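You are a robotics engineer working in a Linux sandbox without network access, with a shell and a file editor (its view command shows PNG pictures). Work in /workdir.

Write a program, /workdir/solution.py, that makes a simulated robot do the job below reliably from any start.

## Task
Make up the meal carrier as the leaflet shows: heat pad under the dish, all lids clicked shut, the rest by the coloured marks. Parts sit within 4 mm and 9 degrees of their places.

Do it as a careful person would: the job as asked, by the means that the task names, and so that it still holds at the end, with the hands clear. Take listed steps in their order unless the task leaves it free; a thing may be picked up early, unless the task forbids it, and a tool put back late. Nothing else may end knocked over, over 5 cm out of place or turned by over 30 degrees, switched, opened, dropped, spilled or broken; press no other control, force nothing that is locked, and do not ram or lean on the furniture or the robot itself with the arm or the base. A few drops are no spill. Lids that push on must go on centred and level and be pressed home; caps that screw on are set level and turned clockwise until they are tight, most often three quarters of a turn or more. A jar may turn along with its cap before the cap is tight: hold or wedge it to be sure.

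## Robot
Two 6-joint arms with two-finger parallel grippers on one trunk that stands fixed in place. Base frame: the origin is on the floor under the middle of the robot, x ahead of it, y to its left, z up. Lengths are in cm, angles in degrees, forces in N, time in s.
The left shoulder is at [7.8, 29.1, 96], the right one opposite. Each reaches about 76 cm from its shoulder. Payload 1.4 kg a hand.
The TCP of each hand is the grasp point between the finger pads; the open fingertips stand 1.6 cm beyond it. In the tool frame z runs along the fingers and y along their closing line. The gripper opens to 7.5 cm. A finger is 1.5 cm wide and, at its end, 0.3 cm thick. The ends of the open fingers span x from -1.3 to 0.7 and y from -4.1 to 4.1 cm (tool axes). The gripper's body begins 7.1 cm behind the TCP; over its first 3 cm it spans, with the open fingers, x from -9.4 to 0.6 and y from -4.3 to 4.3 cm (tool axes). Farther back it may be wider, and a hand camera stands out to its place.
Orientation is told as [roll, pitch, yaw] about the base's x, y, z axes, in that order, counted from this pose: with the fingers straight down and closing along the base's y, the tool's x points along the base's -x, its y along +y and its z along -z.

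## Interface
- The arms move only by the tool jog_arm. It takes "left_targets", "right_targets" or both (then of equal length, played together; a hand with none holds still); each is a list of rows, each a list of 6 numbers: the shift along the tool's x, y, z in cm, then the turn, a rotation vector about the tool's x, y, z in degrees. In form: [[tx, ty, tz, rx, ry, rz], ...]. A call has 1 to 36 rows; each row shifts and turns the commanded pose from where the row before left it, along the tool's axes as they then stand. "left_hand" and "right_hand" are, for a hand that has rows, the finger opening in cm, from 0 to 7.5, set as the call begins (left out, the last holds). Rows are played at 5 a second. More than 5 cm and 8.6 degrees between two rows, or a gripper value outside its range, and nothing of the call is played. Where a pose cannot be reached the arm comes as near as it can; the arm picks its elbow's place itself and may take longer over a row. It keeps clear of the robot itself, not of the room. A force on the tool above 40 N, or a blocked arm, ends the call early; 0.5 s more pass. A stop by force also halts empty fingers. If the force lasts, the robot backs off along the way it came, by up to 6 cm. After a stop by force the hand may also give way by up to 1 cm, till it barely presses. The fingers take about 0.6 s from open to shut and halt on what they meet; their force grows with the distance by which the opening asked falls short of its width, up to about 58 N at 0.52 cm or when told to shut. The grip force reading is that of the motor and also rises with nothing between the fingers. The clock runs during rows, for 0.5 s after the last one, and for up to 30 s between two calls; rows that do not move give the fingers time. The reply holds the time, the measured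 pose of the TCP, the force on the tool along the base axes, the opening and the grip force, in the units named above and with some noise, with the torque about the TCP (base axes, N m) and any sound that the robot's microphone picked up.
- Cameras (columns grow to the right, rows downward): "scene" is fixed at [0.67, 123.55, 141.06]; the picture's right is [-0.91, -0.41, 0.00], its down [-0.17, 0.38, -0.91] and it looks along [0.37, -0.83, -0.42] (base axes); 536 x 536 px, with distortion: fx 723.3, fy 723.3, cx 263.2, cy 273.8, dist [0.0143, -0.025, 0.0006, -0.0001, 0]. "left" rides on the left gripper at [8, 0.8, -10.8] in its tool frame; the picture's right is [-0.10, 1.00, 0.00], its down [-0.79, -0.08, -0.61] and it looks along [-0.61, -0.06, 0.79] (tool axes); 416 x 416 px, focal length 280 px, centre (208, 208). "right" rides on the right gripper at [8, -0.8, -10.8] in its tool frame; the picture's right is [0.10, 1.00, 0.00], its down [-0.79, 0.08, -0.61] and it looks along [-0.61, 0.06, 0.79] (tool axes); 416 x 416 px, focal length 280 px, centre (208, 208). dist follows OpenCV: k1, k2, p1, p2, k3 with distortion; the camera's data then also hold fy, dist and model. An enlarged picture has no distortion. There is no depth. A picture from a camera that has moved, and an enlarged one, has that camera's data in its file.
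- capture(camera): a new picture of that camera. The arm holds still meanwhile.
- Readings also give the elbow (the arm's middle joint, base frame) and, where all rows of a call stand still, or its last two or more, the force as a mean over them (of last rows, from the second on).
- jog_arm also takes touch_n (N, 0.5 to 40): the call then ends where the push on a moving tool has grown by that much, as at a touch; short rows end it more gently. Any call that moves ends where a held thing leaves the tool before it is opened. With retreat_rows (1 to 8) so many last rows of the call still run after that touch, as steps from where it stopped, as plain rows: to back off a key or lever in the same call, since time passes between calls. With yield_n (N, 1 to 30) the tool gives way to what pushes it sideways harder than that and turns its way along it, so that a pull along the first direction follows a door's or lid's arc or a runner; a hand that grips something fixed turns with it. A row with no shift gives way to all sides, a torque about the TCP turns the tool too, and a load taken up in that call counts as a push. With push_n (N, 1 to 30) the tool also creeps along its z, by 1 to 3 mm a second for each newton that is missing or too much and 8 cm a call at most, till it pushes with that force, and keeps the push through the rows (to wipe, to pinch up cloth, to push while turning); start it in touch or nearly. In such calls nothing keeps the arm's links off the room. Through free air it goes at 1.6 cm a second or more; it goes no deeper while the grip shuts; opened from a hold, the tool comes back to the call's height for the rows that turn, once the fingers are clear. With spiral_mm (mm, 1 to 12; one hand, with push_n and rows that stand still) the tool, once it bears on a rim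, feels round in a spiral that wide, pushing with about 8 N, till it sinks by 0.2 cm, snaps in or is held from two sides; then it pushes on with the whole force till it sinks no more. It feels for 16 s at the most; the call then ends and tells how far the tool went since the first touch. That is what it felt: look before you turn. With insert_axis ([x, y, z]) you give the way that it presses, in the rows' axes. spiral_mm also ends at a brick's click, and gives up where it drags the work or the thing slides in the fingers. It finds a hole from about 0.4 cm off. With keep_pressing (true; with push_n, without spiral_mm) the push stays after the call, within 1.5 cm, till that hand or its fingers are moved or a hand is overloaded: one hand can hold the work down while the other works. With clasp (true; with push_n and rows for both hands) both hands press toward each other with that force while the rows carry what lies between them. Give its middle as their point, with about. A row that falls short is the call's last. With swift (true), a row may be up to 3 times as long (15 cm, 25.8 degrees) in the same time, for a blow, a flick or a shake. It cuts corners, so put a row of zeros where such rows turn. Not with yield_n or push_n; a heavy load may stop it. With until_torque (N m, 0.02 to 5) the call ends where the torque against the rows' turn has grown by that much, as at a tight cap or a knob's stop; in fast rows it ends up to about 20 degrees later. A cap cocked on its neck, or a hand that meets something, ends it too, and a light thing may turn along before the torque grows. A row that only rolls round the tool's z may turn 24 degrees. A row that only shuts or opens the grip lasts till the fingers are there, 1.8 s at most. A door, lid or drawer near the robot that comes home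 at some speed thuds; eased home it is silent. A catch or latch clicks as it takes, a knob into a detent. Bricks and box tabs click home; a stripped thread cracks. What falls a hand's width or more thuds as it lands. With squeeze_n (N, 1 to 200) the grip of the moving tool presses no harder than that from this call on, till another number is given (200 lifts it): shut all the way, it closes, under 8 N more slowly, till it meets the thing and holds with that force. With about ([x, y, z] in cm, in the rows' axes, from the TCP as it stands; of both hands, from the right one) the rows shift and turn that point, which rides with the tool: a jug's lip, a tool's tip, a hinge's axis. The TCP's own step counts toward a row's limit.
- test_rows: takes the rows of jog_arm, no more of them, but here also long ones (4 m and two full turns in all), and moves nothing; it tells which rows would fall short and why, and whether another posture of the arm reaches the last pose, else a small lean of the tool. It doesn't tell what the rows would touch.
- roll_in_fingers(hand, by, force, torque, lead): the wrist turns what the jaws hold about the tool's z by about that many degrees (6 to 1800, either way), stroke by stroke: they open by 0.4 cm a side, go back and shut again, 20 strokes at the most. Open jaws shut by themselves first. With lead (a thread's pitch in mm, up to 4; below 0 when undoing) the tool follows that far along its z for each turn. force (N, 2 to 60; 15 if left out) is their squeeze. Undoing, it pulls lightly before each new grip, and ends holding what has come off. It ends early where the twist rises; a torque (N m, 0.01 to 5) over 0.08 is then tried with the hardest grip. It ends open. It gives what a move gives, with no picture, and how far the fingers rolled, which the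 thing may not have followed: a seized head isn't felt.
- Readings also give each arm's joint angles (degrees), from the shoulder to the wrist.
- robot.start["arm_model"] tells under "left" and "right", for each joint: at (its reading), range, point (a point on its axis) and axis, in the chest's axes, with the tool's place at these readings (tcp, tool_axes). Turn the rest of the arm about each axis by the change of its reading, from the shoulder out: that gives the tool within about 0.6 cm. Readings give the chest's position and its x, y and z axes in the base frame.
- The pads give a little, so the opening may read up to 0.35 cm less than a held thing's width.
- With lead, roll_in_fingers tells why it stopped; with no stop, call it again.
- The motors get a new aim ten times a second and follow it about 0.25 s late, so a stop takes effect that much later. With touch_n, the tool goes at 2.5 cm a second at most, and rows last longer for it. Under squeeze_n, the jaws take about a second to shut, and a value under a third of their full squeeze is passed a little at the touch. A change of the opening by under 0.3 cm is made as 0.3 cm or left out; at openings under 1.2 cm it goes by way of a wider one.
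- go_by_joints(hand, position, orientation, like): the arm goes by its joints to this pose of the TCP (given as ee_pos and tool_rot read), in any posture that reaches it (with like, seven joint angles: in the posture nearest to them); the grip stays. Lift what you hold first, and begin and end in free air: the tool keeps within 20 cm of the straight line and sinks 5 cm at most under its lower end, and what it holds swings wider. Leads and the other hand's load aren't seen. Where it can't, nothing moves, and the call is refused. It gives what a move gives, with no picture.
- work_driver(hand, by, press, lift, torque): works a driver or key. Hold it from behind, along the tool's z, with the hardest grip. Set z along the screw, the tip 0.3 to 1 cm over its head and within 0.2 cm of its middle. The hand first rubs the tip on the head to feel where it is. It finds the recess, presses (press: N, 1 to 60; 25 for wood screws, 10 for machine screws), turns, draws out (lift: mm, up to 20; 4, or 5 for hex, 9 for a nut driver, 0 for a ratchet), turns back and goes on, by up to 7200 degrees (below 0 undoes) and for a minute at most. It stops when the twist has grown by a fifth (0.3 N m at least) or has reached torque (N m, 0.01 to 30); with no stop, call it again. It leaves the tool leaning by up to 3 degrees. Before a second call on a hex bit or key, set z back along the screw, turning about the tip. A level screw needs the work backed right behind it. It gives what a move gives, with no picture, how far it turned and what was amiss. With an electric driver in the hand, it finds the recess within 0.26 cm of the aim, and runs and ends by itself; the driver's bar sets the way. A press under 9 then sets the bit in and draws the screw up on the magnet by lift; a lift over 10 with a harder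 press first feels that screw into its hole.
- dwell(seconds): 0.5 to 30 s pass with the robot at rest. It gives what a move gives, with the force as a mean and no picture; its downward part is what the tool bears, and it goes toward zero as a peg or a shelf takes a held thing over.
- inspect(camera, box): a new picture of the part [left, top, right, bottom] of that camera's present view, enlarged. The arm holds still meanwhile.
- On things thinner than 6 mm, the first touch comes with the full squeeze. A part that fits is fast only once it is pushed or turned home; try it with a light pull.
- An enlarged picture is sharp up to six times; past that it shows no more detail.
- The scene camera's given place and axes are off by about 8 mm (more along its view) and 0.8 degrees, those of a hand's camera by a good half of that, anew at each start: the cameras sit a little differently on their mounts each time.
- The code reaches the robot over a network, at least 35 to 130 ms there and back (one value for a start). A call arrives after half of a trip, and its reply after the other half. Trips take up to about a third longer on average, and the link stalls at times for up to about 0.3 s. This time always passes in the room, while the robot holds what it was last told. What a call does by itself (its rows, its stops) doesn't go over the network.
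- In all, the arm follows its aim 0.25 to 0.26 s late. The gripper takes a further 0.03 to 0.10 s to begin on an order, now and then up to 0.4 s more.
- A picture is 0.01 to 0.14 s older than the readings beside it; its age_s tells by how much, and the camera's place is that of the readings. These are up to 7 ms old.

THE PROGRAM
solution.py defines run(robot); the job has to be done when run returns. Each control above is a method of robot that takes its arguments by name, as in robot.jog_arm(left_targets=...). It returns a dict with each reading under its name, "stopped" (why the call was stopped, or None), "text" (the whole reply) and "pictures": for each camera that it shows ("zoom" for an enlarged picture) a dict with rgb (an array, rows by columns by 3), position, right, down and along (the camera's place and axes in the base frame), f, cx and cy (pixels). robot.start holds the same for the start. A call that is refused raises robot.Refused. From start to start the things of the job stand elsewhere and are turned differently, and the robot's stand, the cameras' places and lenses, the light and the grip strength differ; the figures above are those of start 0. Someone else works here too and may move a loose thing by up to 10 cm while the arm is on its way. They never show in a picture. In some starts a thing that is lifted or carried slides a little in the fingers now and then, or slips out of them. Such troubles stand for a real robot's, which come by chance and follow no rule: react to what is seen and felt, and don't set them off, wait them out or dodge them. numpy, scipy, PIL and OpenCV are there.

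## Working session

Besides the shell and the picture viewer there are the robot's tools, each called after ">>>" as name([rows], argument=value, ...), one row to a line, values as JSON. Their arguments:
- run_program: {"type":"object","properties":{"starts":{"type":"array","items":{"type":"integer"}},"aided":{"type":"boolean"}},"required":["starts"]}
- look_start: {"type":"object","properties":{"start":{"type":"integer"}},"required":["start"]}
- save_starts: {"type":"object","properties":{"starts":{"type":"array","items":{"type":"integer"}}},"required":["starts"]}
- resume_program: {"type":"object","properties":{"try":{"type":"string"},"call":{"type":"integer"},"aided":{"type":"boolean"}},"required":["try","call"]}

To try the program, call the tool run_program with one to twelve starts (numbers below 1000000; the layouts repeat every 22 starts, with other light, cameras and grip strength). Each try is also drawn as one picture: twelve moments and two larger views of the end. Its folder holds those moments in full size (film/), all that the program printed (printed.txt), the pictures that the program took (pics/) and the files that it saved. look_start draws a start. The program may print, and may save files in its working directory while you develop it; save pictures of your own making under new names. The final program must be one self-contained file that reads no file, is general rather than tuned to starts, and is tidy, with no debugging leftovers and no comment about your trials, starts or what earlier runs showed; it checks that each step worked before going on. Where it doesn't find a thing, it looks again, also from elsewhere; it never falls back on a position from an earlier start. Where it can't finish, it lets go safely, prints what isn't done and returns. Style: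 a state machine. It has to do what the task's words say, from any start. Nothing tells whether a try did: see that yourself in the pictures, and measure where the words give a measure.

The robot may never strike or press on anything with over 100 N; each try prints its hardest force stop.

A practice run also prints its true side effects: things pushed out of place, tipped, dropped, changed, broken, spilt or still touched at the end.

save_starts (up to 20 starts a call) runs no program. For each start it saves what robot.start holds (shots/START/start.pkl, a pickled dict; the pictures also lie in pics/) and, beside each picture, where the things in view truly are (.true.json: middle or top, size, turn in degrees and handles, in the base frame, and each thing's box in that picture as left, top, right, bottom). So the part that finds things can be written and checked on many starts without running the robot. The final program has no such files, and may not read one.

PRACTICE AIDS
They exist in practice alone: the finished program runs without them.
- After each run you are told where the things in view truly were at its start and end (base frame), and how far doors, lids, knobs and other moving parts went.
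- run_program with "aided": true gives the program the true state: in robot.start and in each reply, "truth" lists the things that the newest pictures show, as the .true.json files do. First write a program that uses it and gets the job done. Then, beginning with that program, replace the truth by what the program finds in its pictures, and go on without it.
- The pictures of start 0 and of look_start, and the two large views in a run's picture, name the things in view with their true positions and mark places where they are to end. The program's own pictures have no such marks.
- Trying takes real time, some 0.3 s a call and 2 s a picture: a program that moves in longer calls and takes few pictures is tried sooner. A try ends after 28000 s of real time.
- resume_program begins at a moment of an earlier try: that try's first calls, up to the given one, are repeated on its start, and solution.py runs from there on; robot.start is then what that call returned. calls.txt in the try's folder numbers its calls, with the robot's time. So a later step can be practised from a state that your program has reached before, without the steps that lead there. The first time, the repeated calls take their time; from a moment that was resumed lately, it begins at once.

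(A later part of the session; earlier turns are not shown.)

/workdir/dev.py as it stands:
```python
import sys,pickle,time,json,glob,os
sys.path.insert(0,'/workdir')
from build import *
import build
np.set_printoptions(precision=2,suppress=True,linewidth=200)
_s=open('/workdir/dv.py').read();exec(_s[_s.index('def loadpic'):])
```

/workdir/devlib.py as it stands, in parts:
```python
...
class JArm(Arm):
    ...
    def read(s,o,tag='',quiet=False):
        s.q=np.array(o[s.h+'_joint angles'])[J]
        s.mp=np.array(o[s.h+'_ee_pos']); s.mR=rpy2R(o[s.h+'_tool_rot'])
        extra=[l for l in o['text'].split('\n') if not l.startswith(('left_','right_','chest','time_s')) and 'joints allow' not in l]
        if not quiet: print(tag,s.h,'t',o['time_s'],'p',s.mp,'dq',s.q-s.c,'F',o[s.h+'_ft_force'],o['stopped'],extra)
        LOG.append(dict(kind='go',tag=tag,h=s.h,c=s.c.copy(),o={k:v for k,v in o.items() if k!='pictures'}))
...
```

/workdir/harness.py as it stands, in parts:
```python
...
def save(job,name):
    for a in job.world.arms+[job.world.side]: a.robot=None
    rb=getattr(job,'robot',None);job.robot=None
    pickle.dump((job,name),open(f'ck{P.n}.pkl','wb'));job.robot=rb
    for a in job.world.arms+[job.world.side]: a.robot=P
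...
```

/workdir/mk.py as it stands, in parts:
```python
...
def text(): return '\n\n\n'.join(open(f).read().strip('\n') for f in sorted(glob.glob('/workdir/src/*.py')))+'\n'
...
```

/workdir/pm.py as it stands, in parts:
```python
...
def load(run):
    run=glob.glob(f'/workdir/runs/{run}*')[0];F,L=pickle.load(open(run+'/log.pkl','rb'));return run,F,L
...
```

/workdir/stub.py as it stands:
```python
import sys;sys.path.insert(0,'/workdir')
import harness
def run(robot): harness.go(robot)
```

View /workdir/runs/036_start106/film.png

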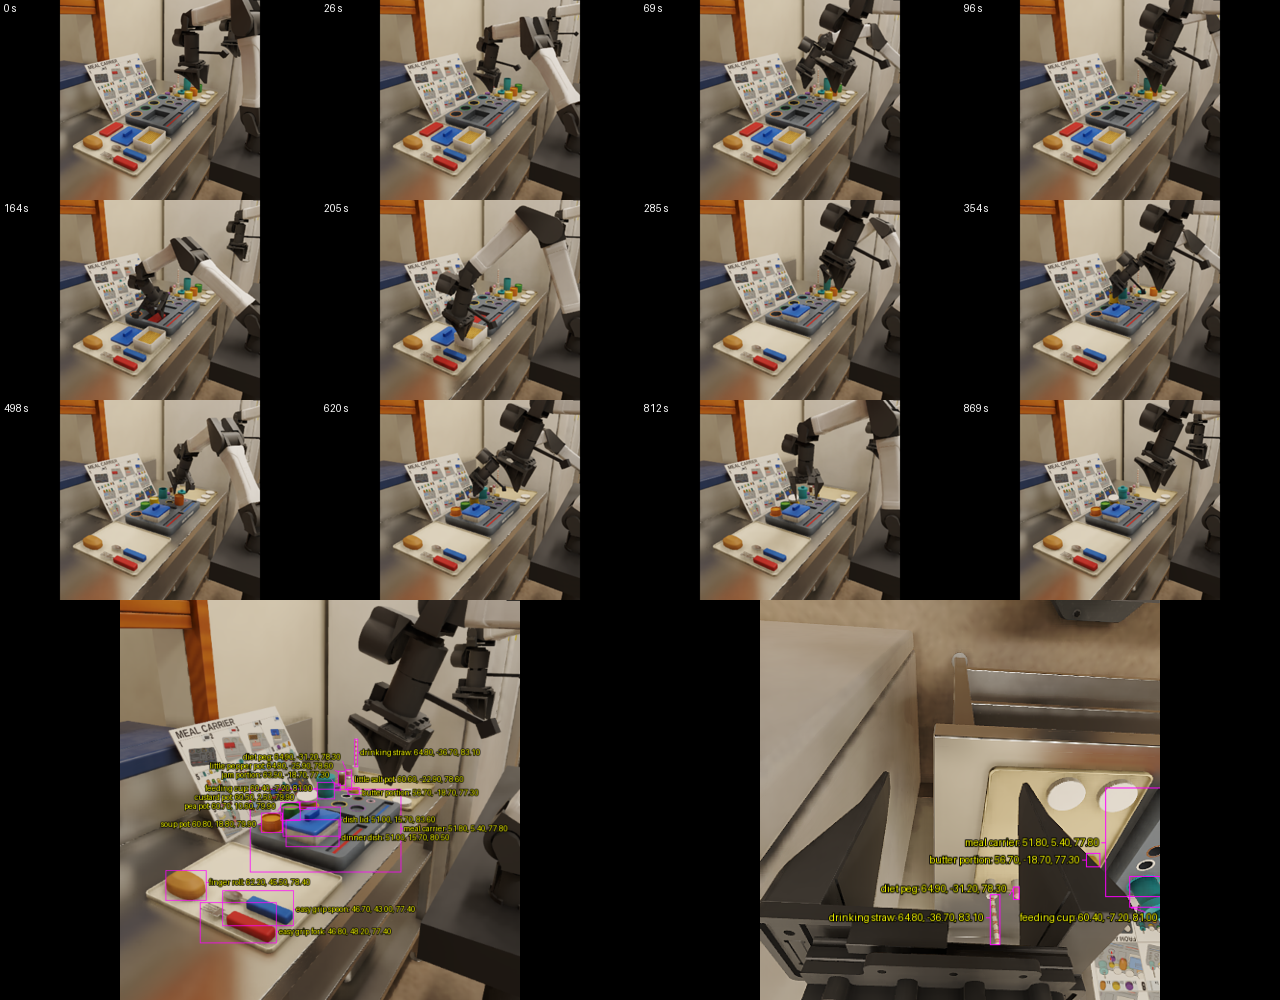

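```bash
cd /workdir && ls runs/036_start106 runs/036_start106/film; ls runs/036_start106/pics | tail -100 | grep png | tr '\n' ' '; sed -n 330,481p runs/036_start106/calls.txt | cut -c1-170
```

```text
runs/036_start106:
calls.txt
film
film.png
pics
printed.txt
solution.py

runs/036_start106/film:
00_0s.png
01_26s.png
02_69s.png
03_96s.png
04_164s.png
05_205s.png
06_285s.png
07_354s.png
08_498s.png
09_620s.png
10_812s.png
11_869s.png
353_zoom.png 372_right.png 373_zoom.png 375_right.png 387_right.png 390_right.png 391_zoom.png 399_right.png 400_zoom.png 412_right.png 413_zoom.png 419_right.png 420_zoom.png 435_right.png 436_zoom.png 439_right.png 440_zoom.png 456_left.png 458_left.png 460_left.png 463_left.png 465_left.png 467_left.png 470_right.png 472_right.png 474_right.png 477_left.png 479_left.png 482_left.png 484_left.png 486_left.png 488_left.png 491_right.png 493_right.png 495_right.png 498_left.png 500_left.png 503_left.png 506_right.png 508_right.png 510_right.png 512_right.png 514_right.png 516_right.png 519_left.png 521_left.png 523_left.png 526_left.png 528_left.png 530_left.png 330 590.0 s inspect
331 595.1 s jog_arm
332 595.2 s capture
333 597.8 s jog_arm
334 599.2 s jog_arm
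335 600.5 s jog_arm
336 601.9 s jog_arm
337 603.3 s jog_arm
338 604.6 s jog_arm
339 606.0 s jog_arm
340 607.4 s jog_arm
341 608.8 s jog_arm
342 609.5 s jog_arm
343 611.8 s jog_arm
344 611.9 s capture
345 619.7 s jog_arm
346 619.8 s capture
347 619.9 s inspect
348 622.3 s jog_arm
349 623.7 s jog_arm
350 625.1 s jog_arm
351 626.5 s jog_arm
352 627.8 s jog_arm
353 629.2 s jog_arm
354 630.6 s jog_arm
355 630.6 s capture
356 630.8 s inspect
357 633.4 s jog_arm
358 634.7 s jog_arm
359 636.1 s jog_arm
360 637.5 s jog_arm
361 638.9 s jog_arm
362 640.6 s jog_arm
363 642.4 s jog_arm
364 644.2 s jog_arm
365 646.4 s jog_arm
366 648.3 s jog_arm
367 650.5 s jog_arm
368 650.6 s capture
369 650.7 s inspect
370 652.9 s jog_arm
371 654.3 s jog_arm
372 656.2 s jog_arm
373 657.6 s jog_arm
374 657.7 s capture
375 657.8 s inspect
376 659.4 s jog_arm
377 660.8 s jog_arm
378 662.1 s jog_arm
379 663.5 s jog_arm
380 664.9 s jog_arm
381 666.2 s jog_arm
382 667.6 s jog_arm
383 669.4 s jog_arm
384 671.2 s jog_arm
385 673.0 s jog_arm
386 674.9 s jog_arm
387 676.9 s jog_arm
388 678.9 s jog_arm
389 681.7 s jog_arm
390 681.7 s capture
391 681.9 s inspect
392 684.5 s jog_arm
393 686.5 s jog_arm
394 686.6 s capture
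395 686.7 s inspect
396 688.3 s jog_arm
397 689.7 s jog_arm
398 691.1 s jog_arm
399 692.5 s jog_arm
400 695.5 s jog_arm
401 696.5 s jog_arm
402 697.5 s jog_arm
403 698.2 s go_by_joints
404 699.4 s jog_arm
405 701.2 s jog_arm
406 702.4 s jog_arm
407 704.8 s jog_arm
408 711.3 s jog_arm
409 716.4 s jog_arm
410 716.5 s capture
411 719.8 s jog_arm
412 719.9 s capture
413 723.0 s jog_arm
414 723.1 s capture
415 728.3 s jog_arm
416 728.4 s capture
417 731.4 s jog_arm
418 731.5 s capture
419 734.9 s jog_arm
420 735.0 s capture
421 740.3 s jog_arm
422 745.5 s jog_arm
423 745.6 s capture
424 748.4 s jog_arm
425 748.5 s capture
426 751.8 s jog_arm
427 751.8 s capture
428 757.9 s jog_arm
429 761.9 s jog_arm
430 761.9 s capture
431 765.1 s jog_arm
432 765.1 s capture
433 768.4 s jog_arm
434 768.5 s capture
435 774.8 s jog_arm
436 774.8 s capture
437 777.7 s jog_arm
438 777.8 s capture
439 781.0 s jog_arm
440 781.1 s capture
441 785.6 s jog_arm
442 790.4 s jog_arm
443 790.5 s capture
444 793.6 s jog_arm
445 793.6 s capture
446 797.0 s jog_arm
447 797.0 s capture
448 802.3 s jog_arm
449 805.5 s jog_arm
450 805.6 s capture
451 808.5 s jog_arm
452 808.5 s capture
453 811.8 s jog_arm
454 811.9 s capture
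455 816.4 s jog_arm
456 820.8 s jog_arm
457 820.8 s capture
458 823.6 s jog_arm
459 823.7 s capture
460 827.0 s jog_arm
461 827.0 s capture
462 832.3 s jog_arm
463 832.4 s capture
464 835.2 s jog_arm
465 835.3 s capture
466 838.6 s jog_arm
467 838.6 s capture
468 842.7 s jog_arm
469 846.9 s jog_arm
470 847.0 s capture
471 850.0 s jog_arm
472 850.0 s capture
473 853.1 s jog_arm
474 853.1 s capture
475 858.3 s jog_arm
476 858.4 s capture
477 861.4 s jog_arm
478 861.4 s capture
479 864.5 s jog_arm
480 864.5 s capture
481 868.7 s jog_arm
```

```bash
cd /workdir && ls runs/036_start106/pics | grep png | awk -F_ '$1>=300 && $1<=480' | tr '\n' ' '; python3 - <<'E'
from PIL import Image
import glob,os
d='runs/036_start106/pics/'
fs=[f for f in sorted(os.listdir(d)) if f.endswith('png') and 330<=int(f[:3])<=474]
print(len(fs))
from PIL import ImageDraw
S=330;C=5
fs=fs[-25:]
im=Image.new('RGB',(S*C,S*((len(fs)+C-1)//C)))
for i,f in enumerate(fs):
    t=Image.open(d+f).convert('RGB').resize((S,S));ImageDraw.Draw(t).text((4,4),f,fill=(255,255,0));im.paste(t,(S*(i%C),S*(i//C)))
im.save('pics/m.png')
E
```

```text
300_zoom.png 310_right.png 311_zoom.png 315_left.png 322_left.png 324_left.png 325_zoom.png 327_left.png 328_zoom.png 335_left.png 336_zoom.png 339_right.png 344_right.png 346_right.png 347_zoom.png 352_right.png 353_zoom.png 372_right.png 373_zoom.png 375_right.png 387_right.png 390_right.png 391_zoom.png 399_right.png 400_zoom.png 412_right.png 413_zoom.png 419_right.png 420_zoom.png 435_right.png 436_zoom.png 439_right.png 440_zoom.png 456_left.png 458_left.png 460_left.png 463_left.png 465_left.png 467_left.png 470_right.png 472_right.png 474_right.png 477_left.png 479_left.png 33
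```

View /workdir/pics/m.png

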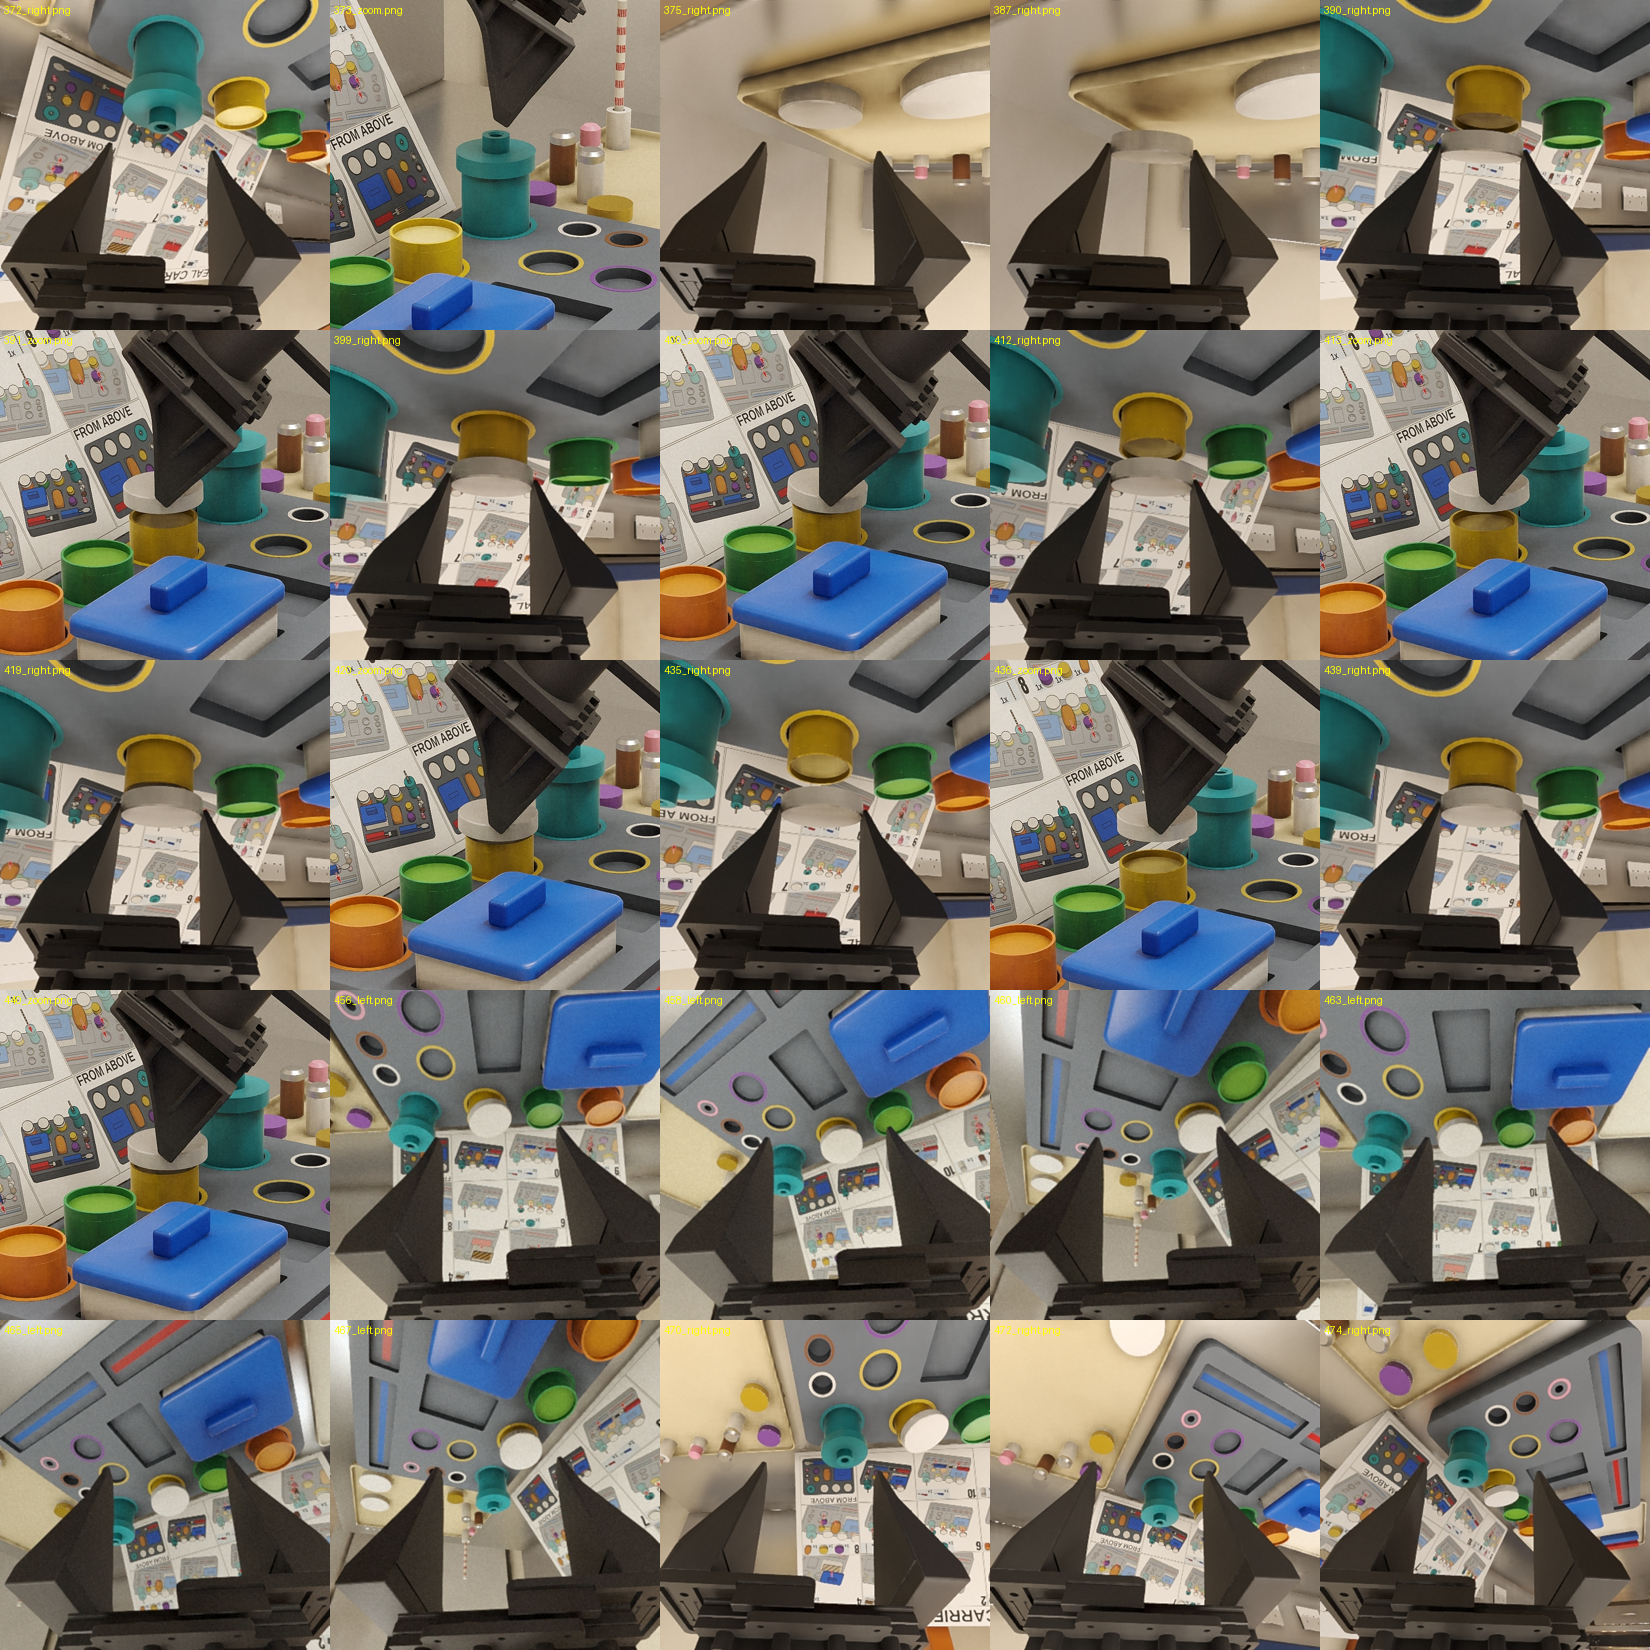

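```bash
cd /workdir && cp solution.py final_036.py && cat > solution.py <<'E'
def run(robot):
    print(robot.start["text"])
    print([ (t) for t in robot.start.get("truth",[]) if "lid" in str(t)])
    r = robot.inspect(camera="scene", box=[200,230,330,360])
    print([ (t) for t in r.get("truth",[]) if "lid" in str(t)])
E
```

```text
(no output)
```

>>> resume_program(try="runs/036_start106", call=400, aided=true)

```text
start 106: the program ran to its end; ended at 696 s after 1 calls; force stops 0; side effects: none; picture: runs/037_start106/film.png
truly, at the start (base frame, cm): meal carrier middle [51.8, 5.4, 77.8], turned -91.0 degrees; heat pad middle [63.8, 33.1, 77.2], turned -91.0 degrees; dinner dish middle [43.1, 33.5, 78.7], turned -91.0 degrees; finger roll middle [62.2, 45.5, 78.4], turned -91.0 degrees; easy grip fork middle [46.8, 48.2, 77.4], turned -1.0 degrees; easy grip spoon middle [46.7, 43.0, 77.4], turned -1.0 degrees; soup pot middle [48.9, -27.6, 78.9], turned -91.0 degrees; pea pot middle [48.8, -35.9, 78.9], turned -91.0 degrees; custard pot middle [49.0, -19.3, 78.9], turned -91.0 degrees; feeding cup middle [57.1, -36.0, 80.4], turned -91.0 degrees; drinking straw middle [64.5, -36.8, 83.1], turned -91.0 degrees; butter portion middle [56.5, -18.7, 77.3], turned -91.0 degrees; jam portion middle [63.3, -18.8, 77.3], turned -91.0 degrees; little salt pot middle [60.4, -22.9, 78.6], turned -91.0 degrees; little pepper pot middle [64.6, -26.0, 78.6], turned -91.0 degrees; diet peg middle [64.6, -31.3, 78.3], turned -91.0 degrees
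truly, at the end (base frame, cm): meal carrier middle [51.8, 5.4, 77.8], turned -91.0 degrees; dinner dish middle [51.0, 15.7, 80.5], turned -91.0 degrees; finger roll middle [62.2, 45.5, 78.4], turned -91.0 degrees; easy grip fork middle [46.8, 48.2, 77.4], turned -1.0 degrees; easy grip spoon middle [46.7, 43.0, 77.4], turned -1.0 degrees; soup pot middle [60.8, 18.8, 79.9], turned -25.0 degrees; pea pot middle [60.7, 10.6, 79.9], turned -19.0 degrees; custard pot middle [60.5, 2.5, 79.9], turned -126.0 degrees; feeding cup middle [60.4, -7.2, 81.0], turned -52.0 degrees; drinking straw middle [64.8, -36.7, 83.1], turned -90.0 degrees; butter portion middle [56.7, -18.7, 77.3], turned -90.0 degrees; jam portion middle [63.5, -18.7, 77.3], turned -90.0 degrees; little salt pot middle [60.6, -22.9, 78.6], turned -90.0 degrees; little pepper pot middle [64.8, -25.9, 78.6], turned -90.0 degrees; diet peg middle [64.9, -31.2, 78.3], turned -90.0 degrees; dish lid middle [51.0, 15.7, 83.6], turned -91.0 degrees
time_s: 695.5
left_ee_pos: [25.4, 29.68, 103.41]
left_tool_rot: [2.5, -22.6, 0.0]
left_ft_force: [-0.6, 0.2, 0.1]
left_torque: [-0.05, 0.0, 0.01]
left_grip_width: 5.92
left_finger_force: 0.1
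left_joint angles: [3.5, -26.5, 0.0, 112.6, 71.5, 93.9, 3.3]
left_elbow: [-3.8, 30.61, 119.59]
right_ee_pos: [59.13, 2.41, 87.21]
right_tool_rot: [-1.1, -43.7, 17.0]
right_ft_force: [-1.1, -3.4, 7.4]
right_torque: [-0.04, 0.05, -0.03]
right_grip_width: 0.69
right_finger_force: 8.6
right_joint angles: [33.9, 57.4, 0.0, 52.1, 28.3, 102.7, 12.4]
right_elbow: [26.11, -16.49, 110.2]
right joints allow a turn about the tool's z of: [100.0, -130.0]
chest position: [-0.01, 0.01, 95.99]
chest axes: [[1.0, 0.0, 0.0001], [0.0, 1.0, 0.0], [-0.0001, 0.0, 1.0]]
stopped in row 4 (right hand): the held thing left the tool; the commanded pose is now the measured one
[]
[]
```

```bash
cd /workdir && cp stub.py solution.py; grep -c go_by_joints runs/036_*/calls.txt; grep go_by_joints runs/036_*/calls.txt; cat q16.py; for r in 027 028 029 030 031 032 033 034 035; do python3 q16.py $r; done; ls runs | cut -d_ -f1 | uniq -c | tail -15 | tr '\n' ' '
```

```text
runs/036_start100/calls.txt:0
runs/036_start101/calls.txt:0
runs/036_start102/calls.txt:0
runs/036_start103/calls.txt:0
runs/036_start104/calls.txt:0
runs/036_start105/calls.txt:0
runs/036_start106/calls.txt:1
runs/036_start107/calls.txt:0
runs/036_start108/calls.txt:1
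runs/036_start109/calls.txt:0
runs/036_start110/calls.txt:0
runs/036_start111/calls.txt:0
runs/036_start106/calls.txt:403 698.2 s go_by_joints
runs/036_start108/calls.txt:100 200.9 s go_by_joints
import sys,pickle,glob,numpy as np,re
for run in sorted(sum((glob.glob(f'runs/{a}*') for a in sys.argv[1:]),[])):
    try: F,L=pickle.load(open(run+'/log.pkl','rb'))
    except: continue
    st=[(int(m.group(1)),m.group(2),m.group(3)) for l in open(run+'/log.txt') for m in [re.match(r'\[(\d+) t=\d+ r=\d+\] (\w+) ?(.*)',l)] if m]
    for i,(n,k,kw,rep) in enumerate(L):
        if rep.get('stopped') and 'left the tool' in rep['stopped'] and 'squeeze_n' not in kw:
            h='left' if 'left_targets' in kw else 'right'
            g=[x for x in L[:i] if 'squeeze_n' in x[2]][-1];s=[x for x in st if x[0]<n][-1]
            d=np.subtract(rep[h+'_ee_pos'],g[3][h+'_ee_pos'])
            nxt=[f for f in F if f['call']>n and f['name']==s[2]]
            src=[f for f in F if f['call']<g[0] and f['name']==s[2]][-1]['pose']
            e=f"landed {np.linalg.norm((nxt[0]['pose']-src)[:2,3]):.1f} off z {nxt[0]['pose'][2,3]:.1f} lean {np.degrees(np.arccos(min(1,nxt[0]['pose'][2,2]))):.0f}" if nxt else 'not found'
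            print(run[5:],n,s[1],s[2],h,'up %.1f across %.1f dt %.1f'%(d[2],np.linalg.norm(d[:2]),rep['time_s']-g[3]['time_s']),'thud'*('thud' in rep['text']),e)
032_start32 540 carry roll left up 12.4 across 2.1 dt 6.3 thud landed 0.3 off z -3.3 lean 0
032_start34 95 lift dish left up 2.9 across 0.3 dt 2.1  landed 0.6 off z -3.1 lean 0
032_start34 231 carry custard pot left up 9.3 across 0.6 dt 5.3  landed 0.5 off z -3.2 lean 0
032_start34 629 carry roll left up 11.3 across 31.4 dt 8.0  landed 8.5 off z -3.3 lean 0
032_start37 196 carry custard pot left up 8.4 across 0.2 dt 5.0  landed 0.3 off z -3.2 lean 0
032_start44 73 carry heat pad left up 6.2 across 11.1 dt 9.2  landed 6.0 off z -2.4 lean 10
035_start41 477 carry roll left up 6.0 across 42.6 dt 10.9  landed 42.5 off z -1.3 lean 0
      1 019       3 020       2 021       1 022       1 023       4 024       6 025       2 026      12 027      12 032       1 033       1 034      12 035      12 036       1 037 
```

```bash
cd /workdir && cat > q17.py <<'E'
import sys,glob,re,numpy as np,collections
cnt=collections.Counter();tot=collections.Counter()
for run in sorted(sum((glob.glob(f'runs/{a}*') for a in sys.argv[1:]),[])):
    try: lines=open(run+'/log.txt').read().split('\n')
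    except: continue
    out=[];state=None;prev=None;first=False
    for l in lines:
        m=re.match(r'\[(\d+) t=\d+ r=\d+\] (\w+) ?(.*)',l)
        if m:
            if m.group(2)=='aim' and prev=='lift': first=True
            if m.group(2) not in('carry',): prev=m.group(2)
            state=m.group(2);part=m.group(3)
            if state=='lift': first=True
            continue
        m=re.match(r'   fit@(\d+) (.*?) (\d+)/(\d+) d \[(.*?)\]',l)
        if m and first and m.group(2)==part and state in('aim','lift'):
            d=np.array(m.group(5).split(),float);first=False;tot[part]+=state=='aim'
            if np.linalg.norm(d[:3])>0.55 and d[2]<-.35: out.append(f'{part}/{state[0]} {d[2]:.1f}');cnt[part]+=1
    if out: print(run[5:],'; '.join(out))
print(cnt)
E
python3 q17.py 027 032 035
```

```text
027_start22 pea pot/l -0.4
027_start24 pea pot/a -0.6
027_start25 heat pad/l -0.6; dish lid/a -0.6
027_start44 dish lid/a -0.8; pepper/a -1.0
032_start32 straw/a -1.7
032_start34 straw/l -1.4
032_start36 roll/l -1.0
032_start38 straw/l -1.5
032_start44 heat pad/a -0.6; dish lid/a -0.6
035_start40 straw/a -1.6
Counter({'straw': 4, 'dish lid': 3, 'pea pot': 2, 'heat pad': 2, 'pepper': 1, 'roll': 1})
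```

```bash
cd /workdir && python3 - <<'E'
import json,pickle
d='runs/036_start106/pics/'
print(open(d+'470_right.json').read()[:600])
s=pickle.load(open('shots/80/start.pkl','rb'))
for h in('left','right'): print(s['arm_model'][h]['range'])
E
cat pm.py; ls runs/035_start40 | head -30 | tr '\n' ' '
```

```text
{"position": [41.49, -8.21, 104.2], "right": [0.0721, 0.9974, -0.0017], "down": [0.4968, -0.0345, 0.8672], "along": [0.8649, -0.0633, -0.498], "f": 279.6, "cx": 208.0, "cy": 208.0, "age_s": 0.027}
[[-148.0, 173.0], [-88.0, 118.0], [0.0, 0.0], [2.0, 175.0], [-88.0, 88.0], [2.0, 178.0], [-118.0, 118.0]]
[[-148.0, 173.0], [-88.0, 118.0], [0.0, 0.0], [2.0, 175.0], [-88.0, 88.0], [2.0, 178.0], [-118.0, 118.0]]
from dev import *
def load(run):
    run=glob.glob(f'/workdir/runs/{run}*')[0];F,L=pickle.load(open(run+'/log.pkl','rb'));return run,F,L
def things():
    C=make_carrier();T={p.name:p for p in make_parts(C)};T['carrier']=C;T['tray']=make_tray();T['leaflet']=make_leaflet();T['holder']=T['peg'].stand;return T
def view(run,f):
    p=pickle.load(open(f"{run}/v{f['call']}.pkl",'rb'));p['rgb']=cv2.imdecode(p['rgb'],1);v=View(p,f['view'],f['balance'])
    v.free=np.unpackbits(f['free'])[:v.free.size].reshape(v.free.shape).astype(np.float32);return v
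def others(f,T):
    o=[]
    for n,p in f['others']: t=copy.copy(T[n]);t.pose=p;o.append(t)
    return o
if __name__=='__main__':
    T=things();ims=[];lab=[];size=int(os.environ.get('S',500))
    for a in sys.argv[1:]:
        if '_' in a: run,F,L=load(a);continue
        c,_,n=a.partition(':');fs=[f for f in F if f['call']==int(c)]
        if n:
            f=[f for f in fs if f['name'].startswith(n)][-1];ims.append(overlay(view(run,f),[(T[f['name']],f['pose'])],4,others(f,T),size))
        else:
            v=view(run,fs[-1]);last={f['name']:f for f in fs}
            ims.append(cv2.resize(overlay(v,[(T[n],np.eye(4) if n=='carrier' else f['pose']) for n,f in last.items()],2,[o for o in others(fs[-1],T) if o.name not in last]),(size,size),interpolation=cv2.INTER_AREA))
        lab.append(a)
    sheet(ims,int(os.environ.get('C',3)),labels=lab)
calls.txt ck101.pkl ck102.pkl ck109.pkl ck112.pkl ck114.pkl ck116.pkl ck118.pkl ck121.pkl ck123.pkl ck125.pkl ck132.pkl ck134.pkl ck136.pkl ck138.pkl ck140.pkl ck141.pkl ck143.pkl ck150.pkl ck152.pkl ck153.pkl ck166.pkl ck172.pkl ck174.pkl ck176.pkl ck178.pkl ck183.pkl ck185.pkl ck186.pkl ck196.pkl 
```

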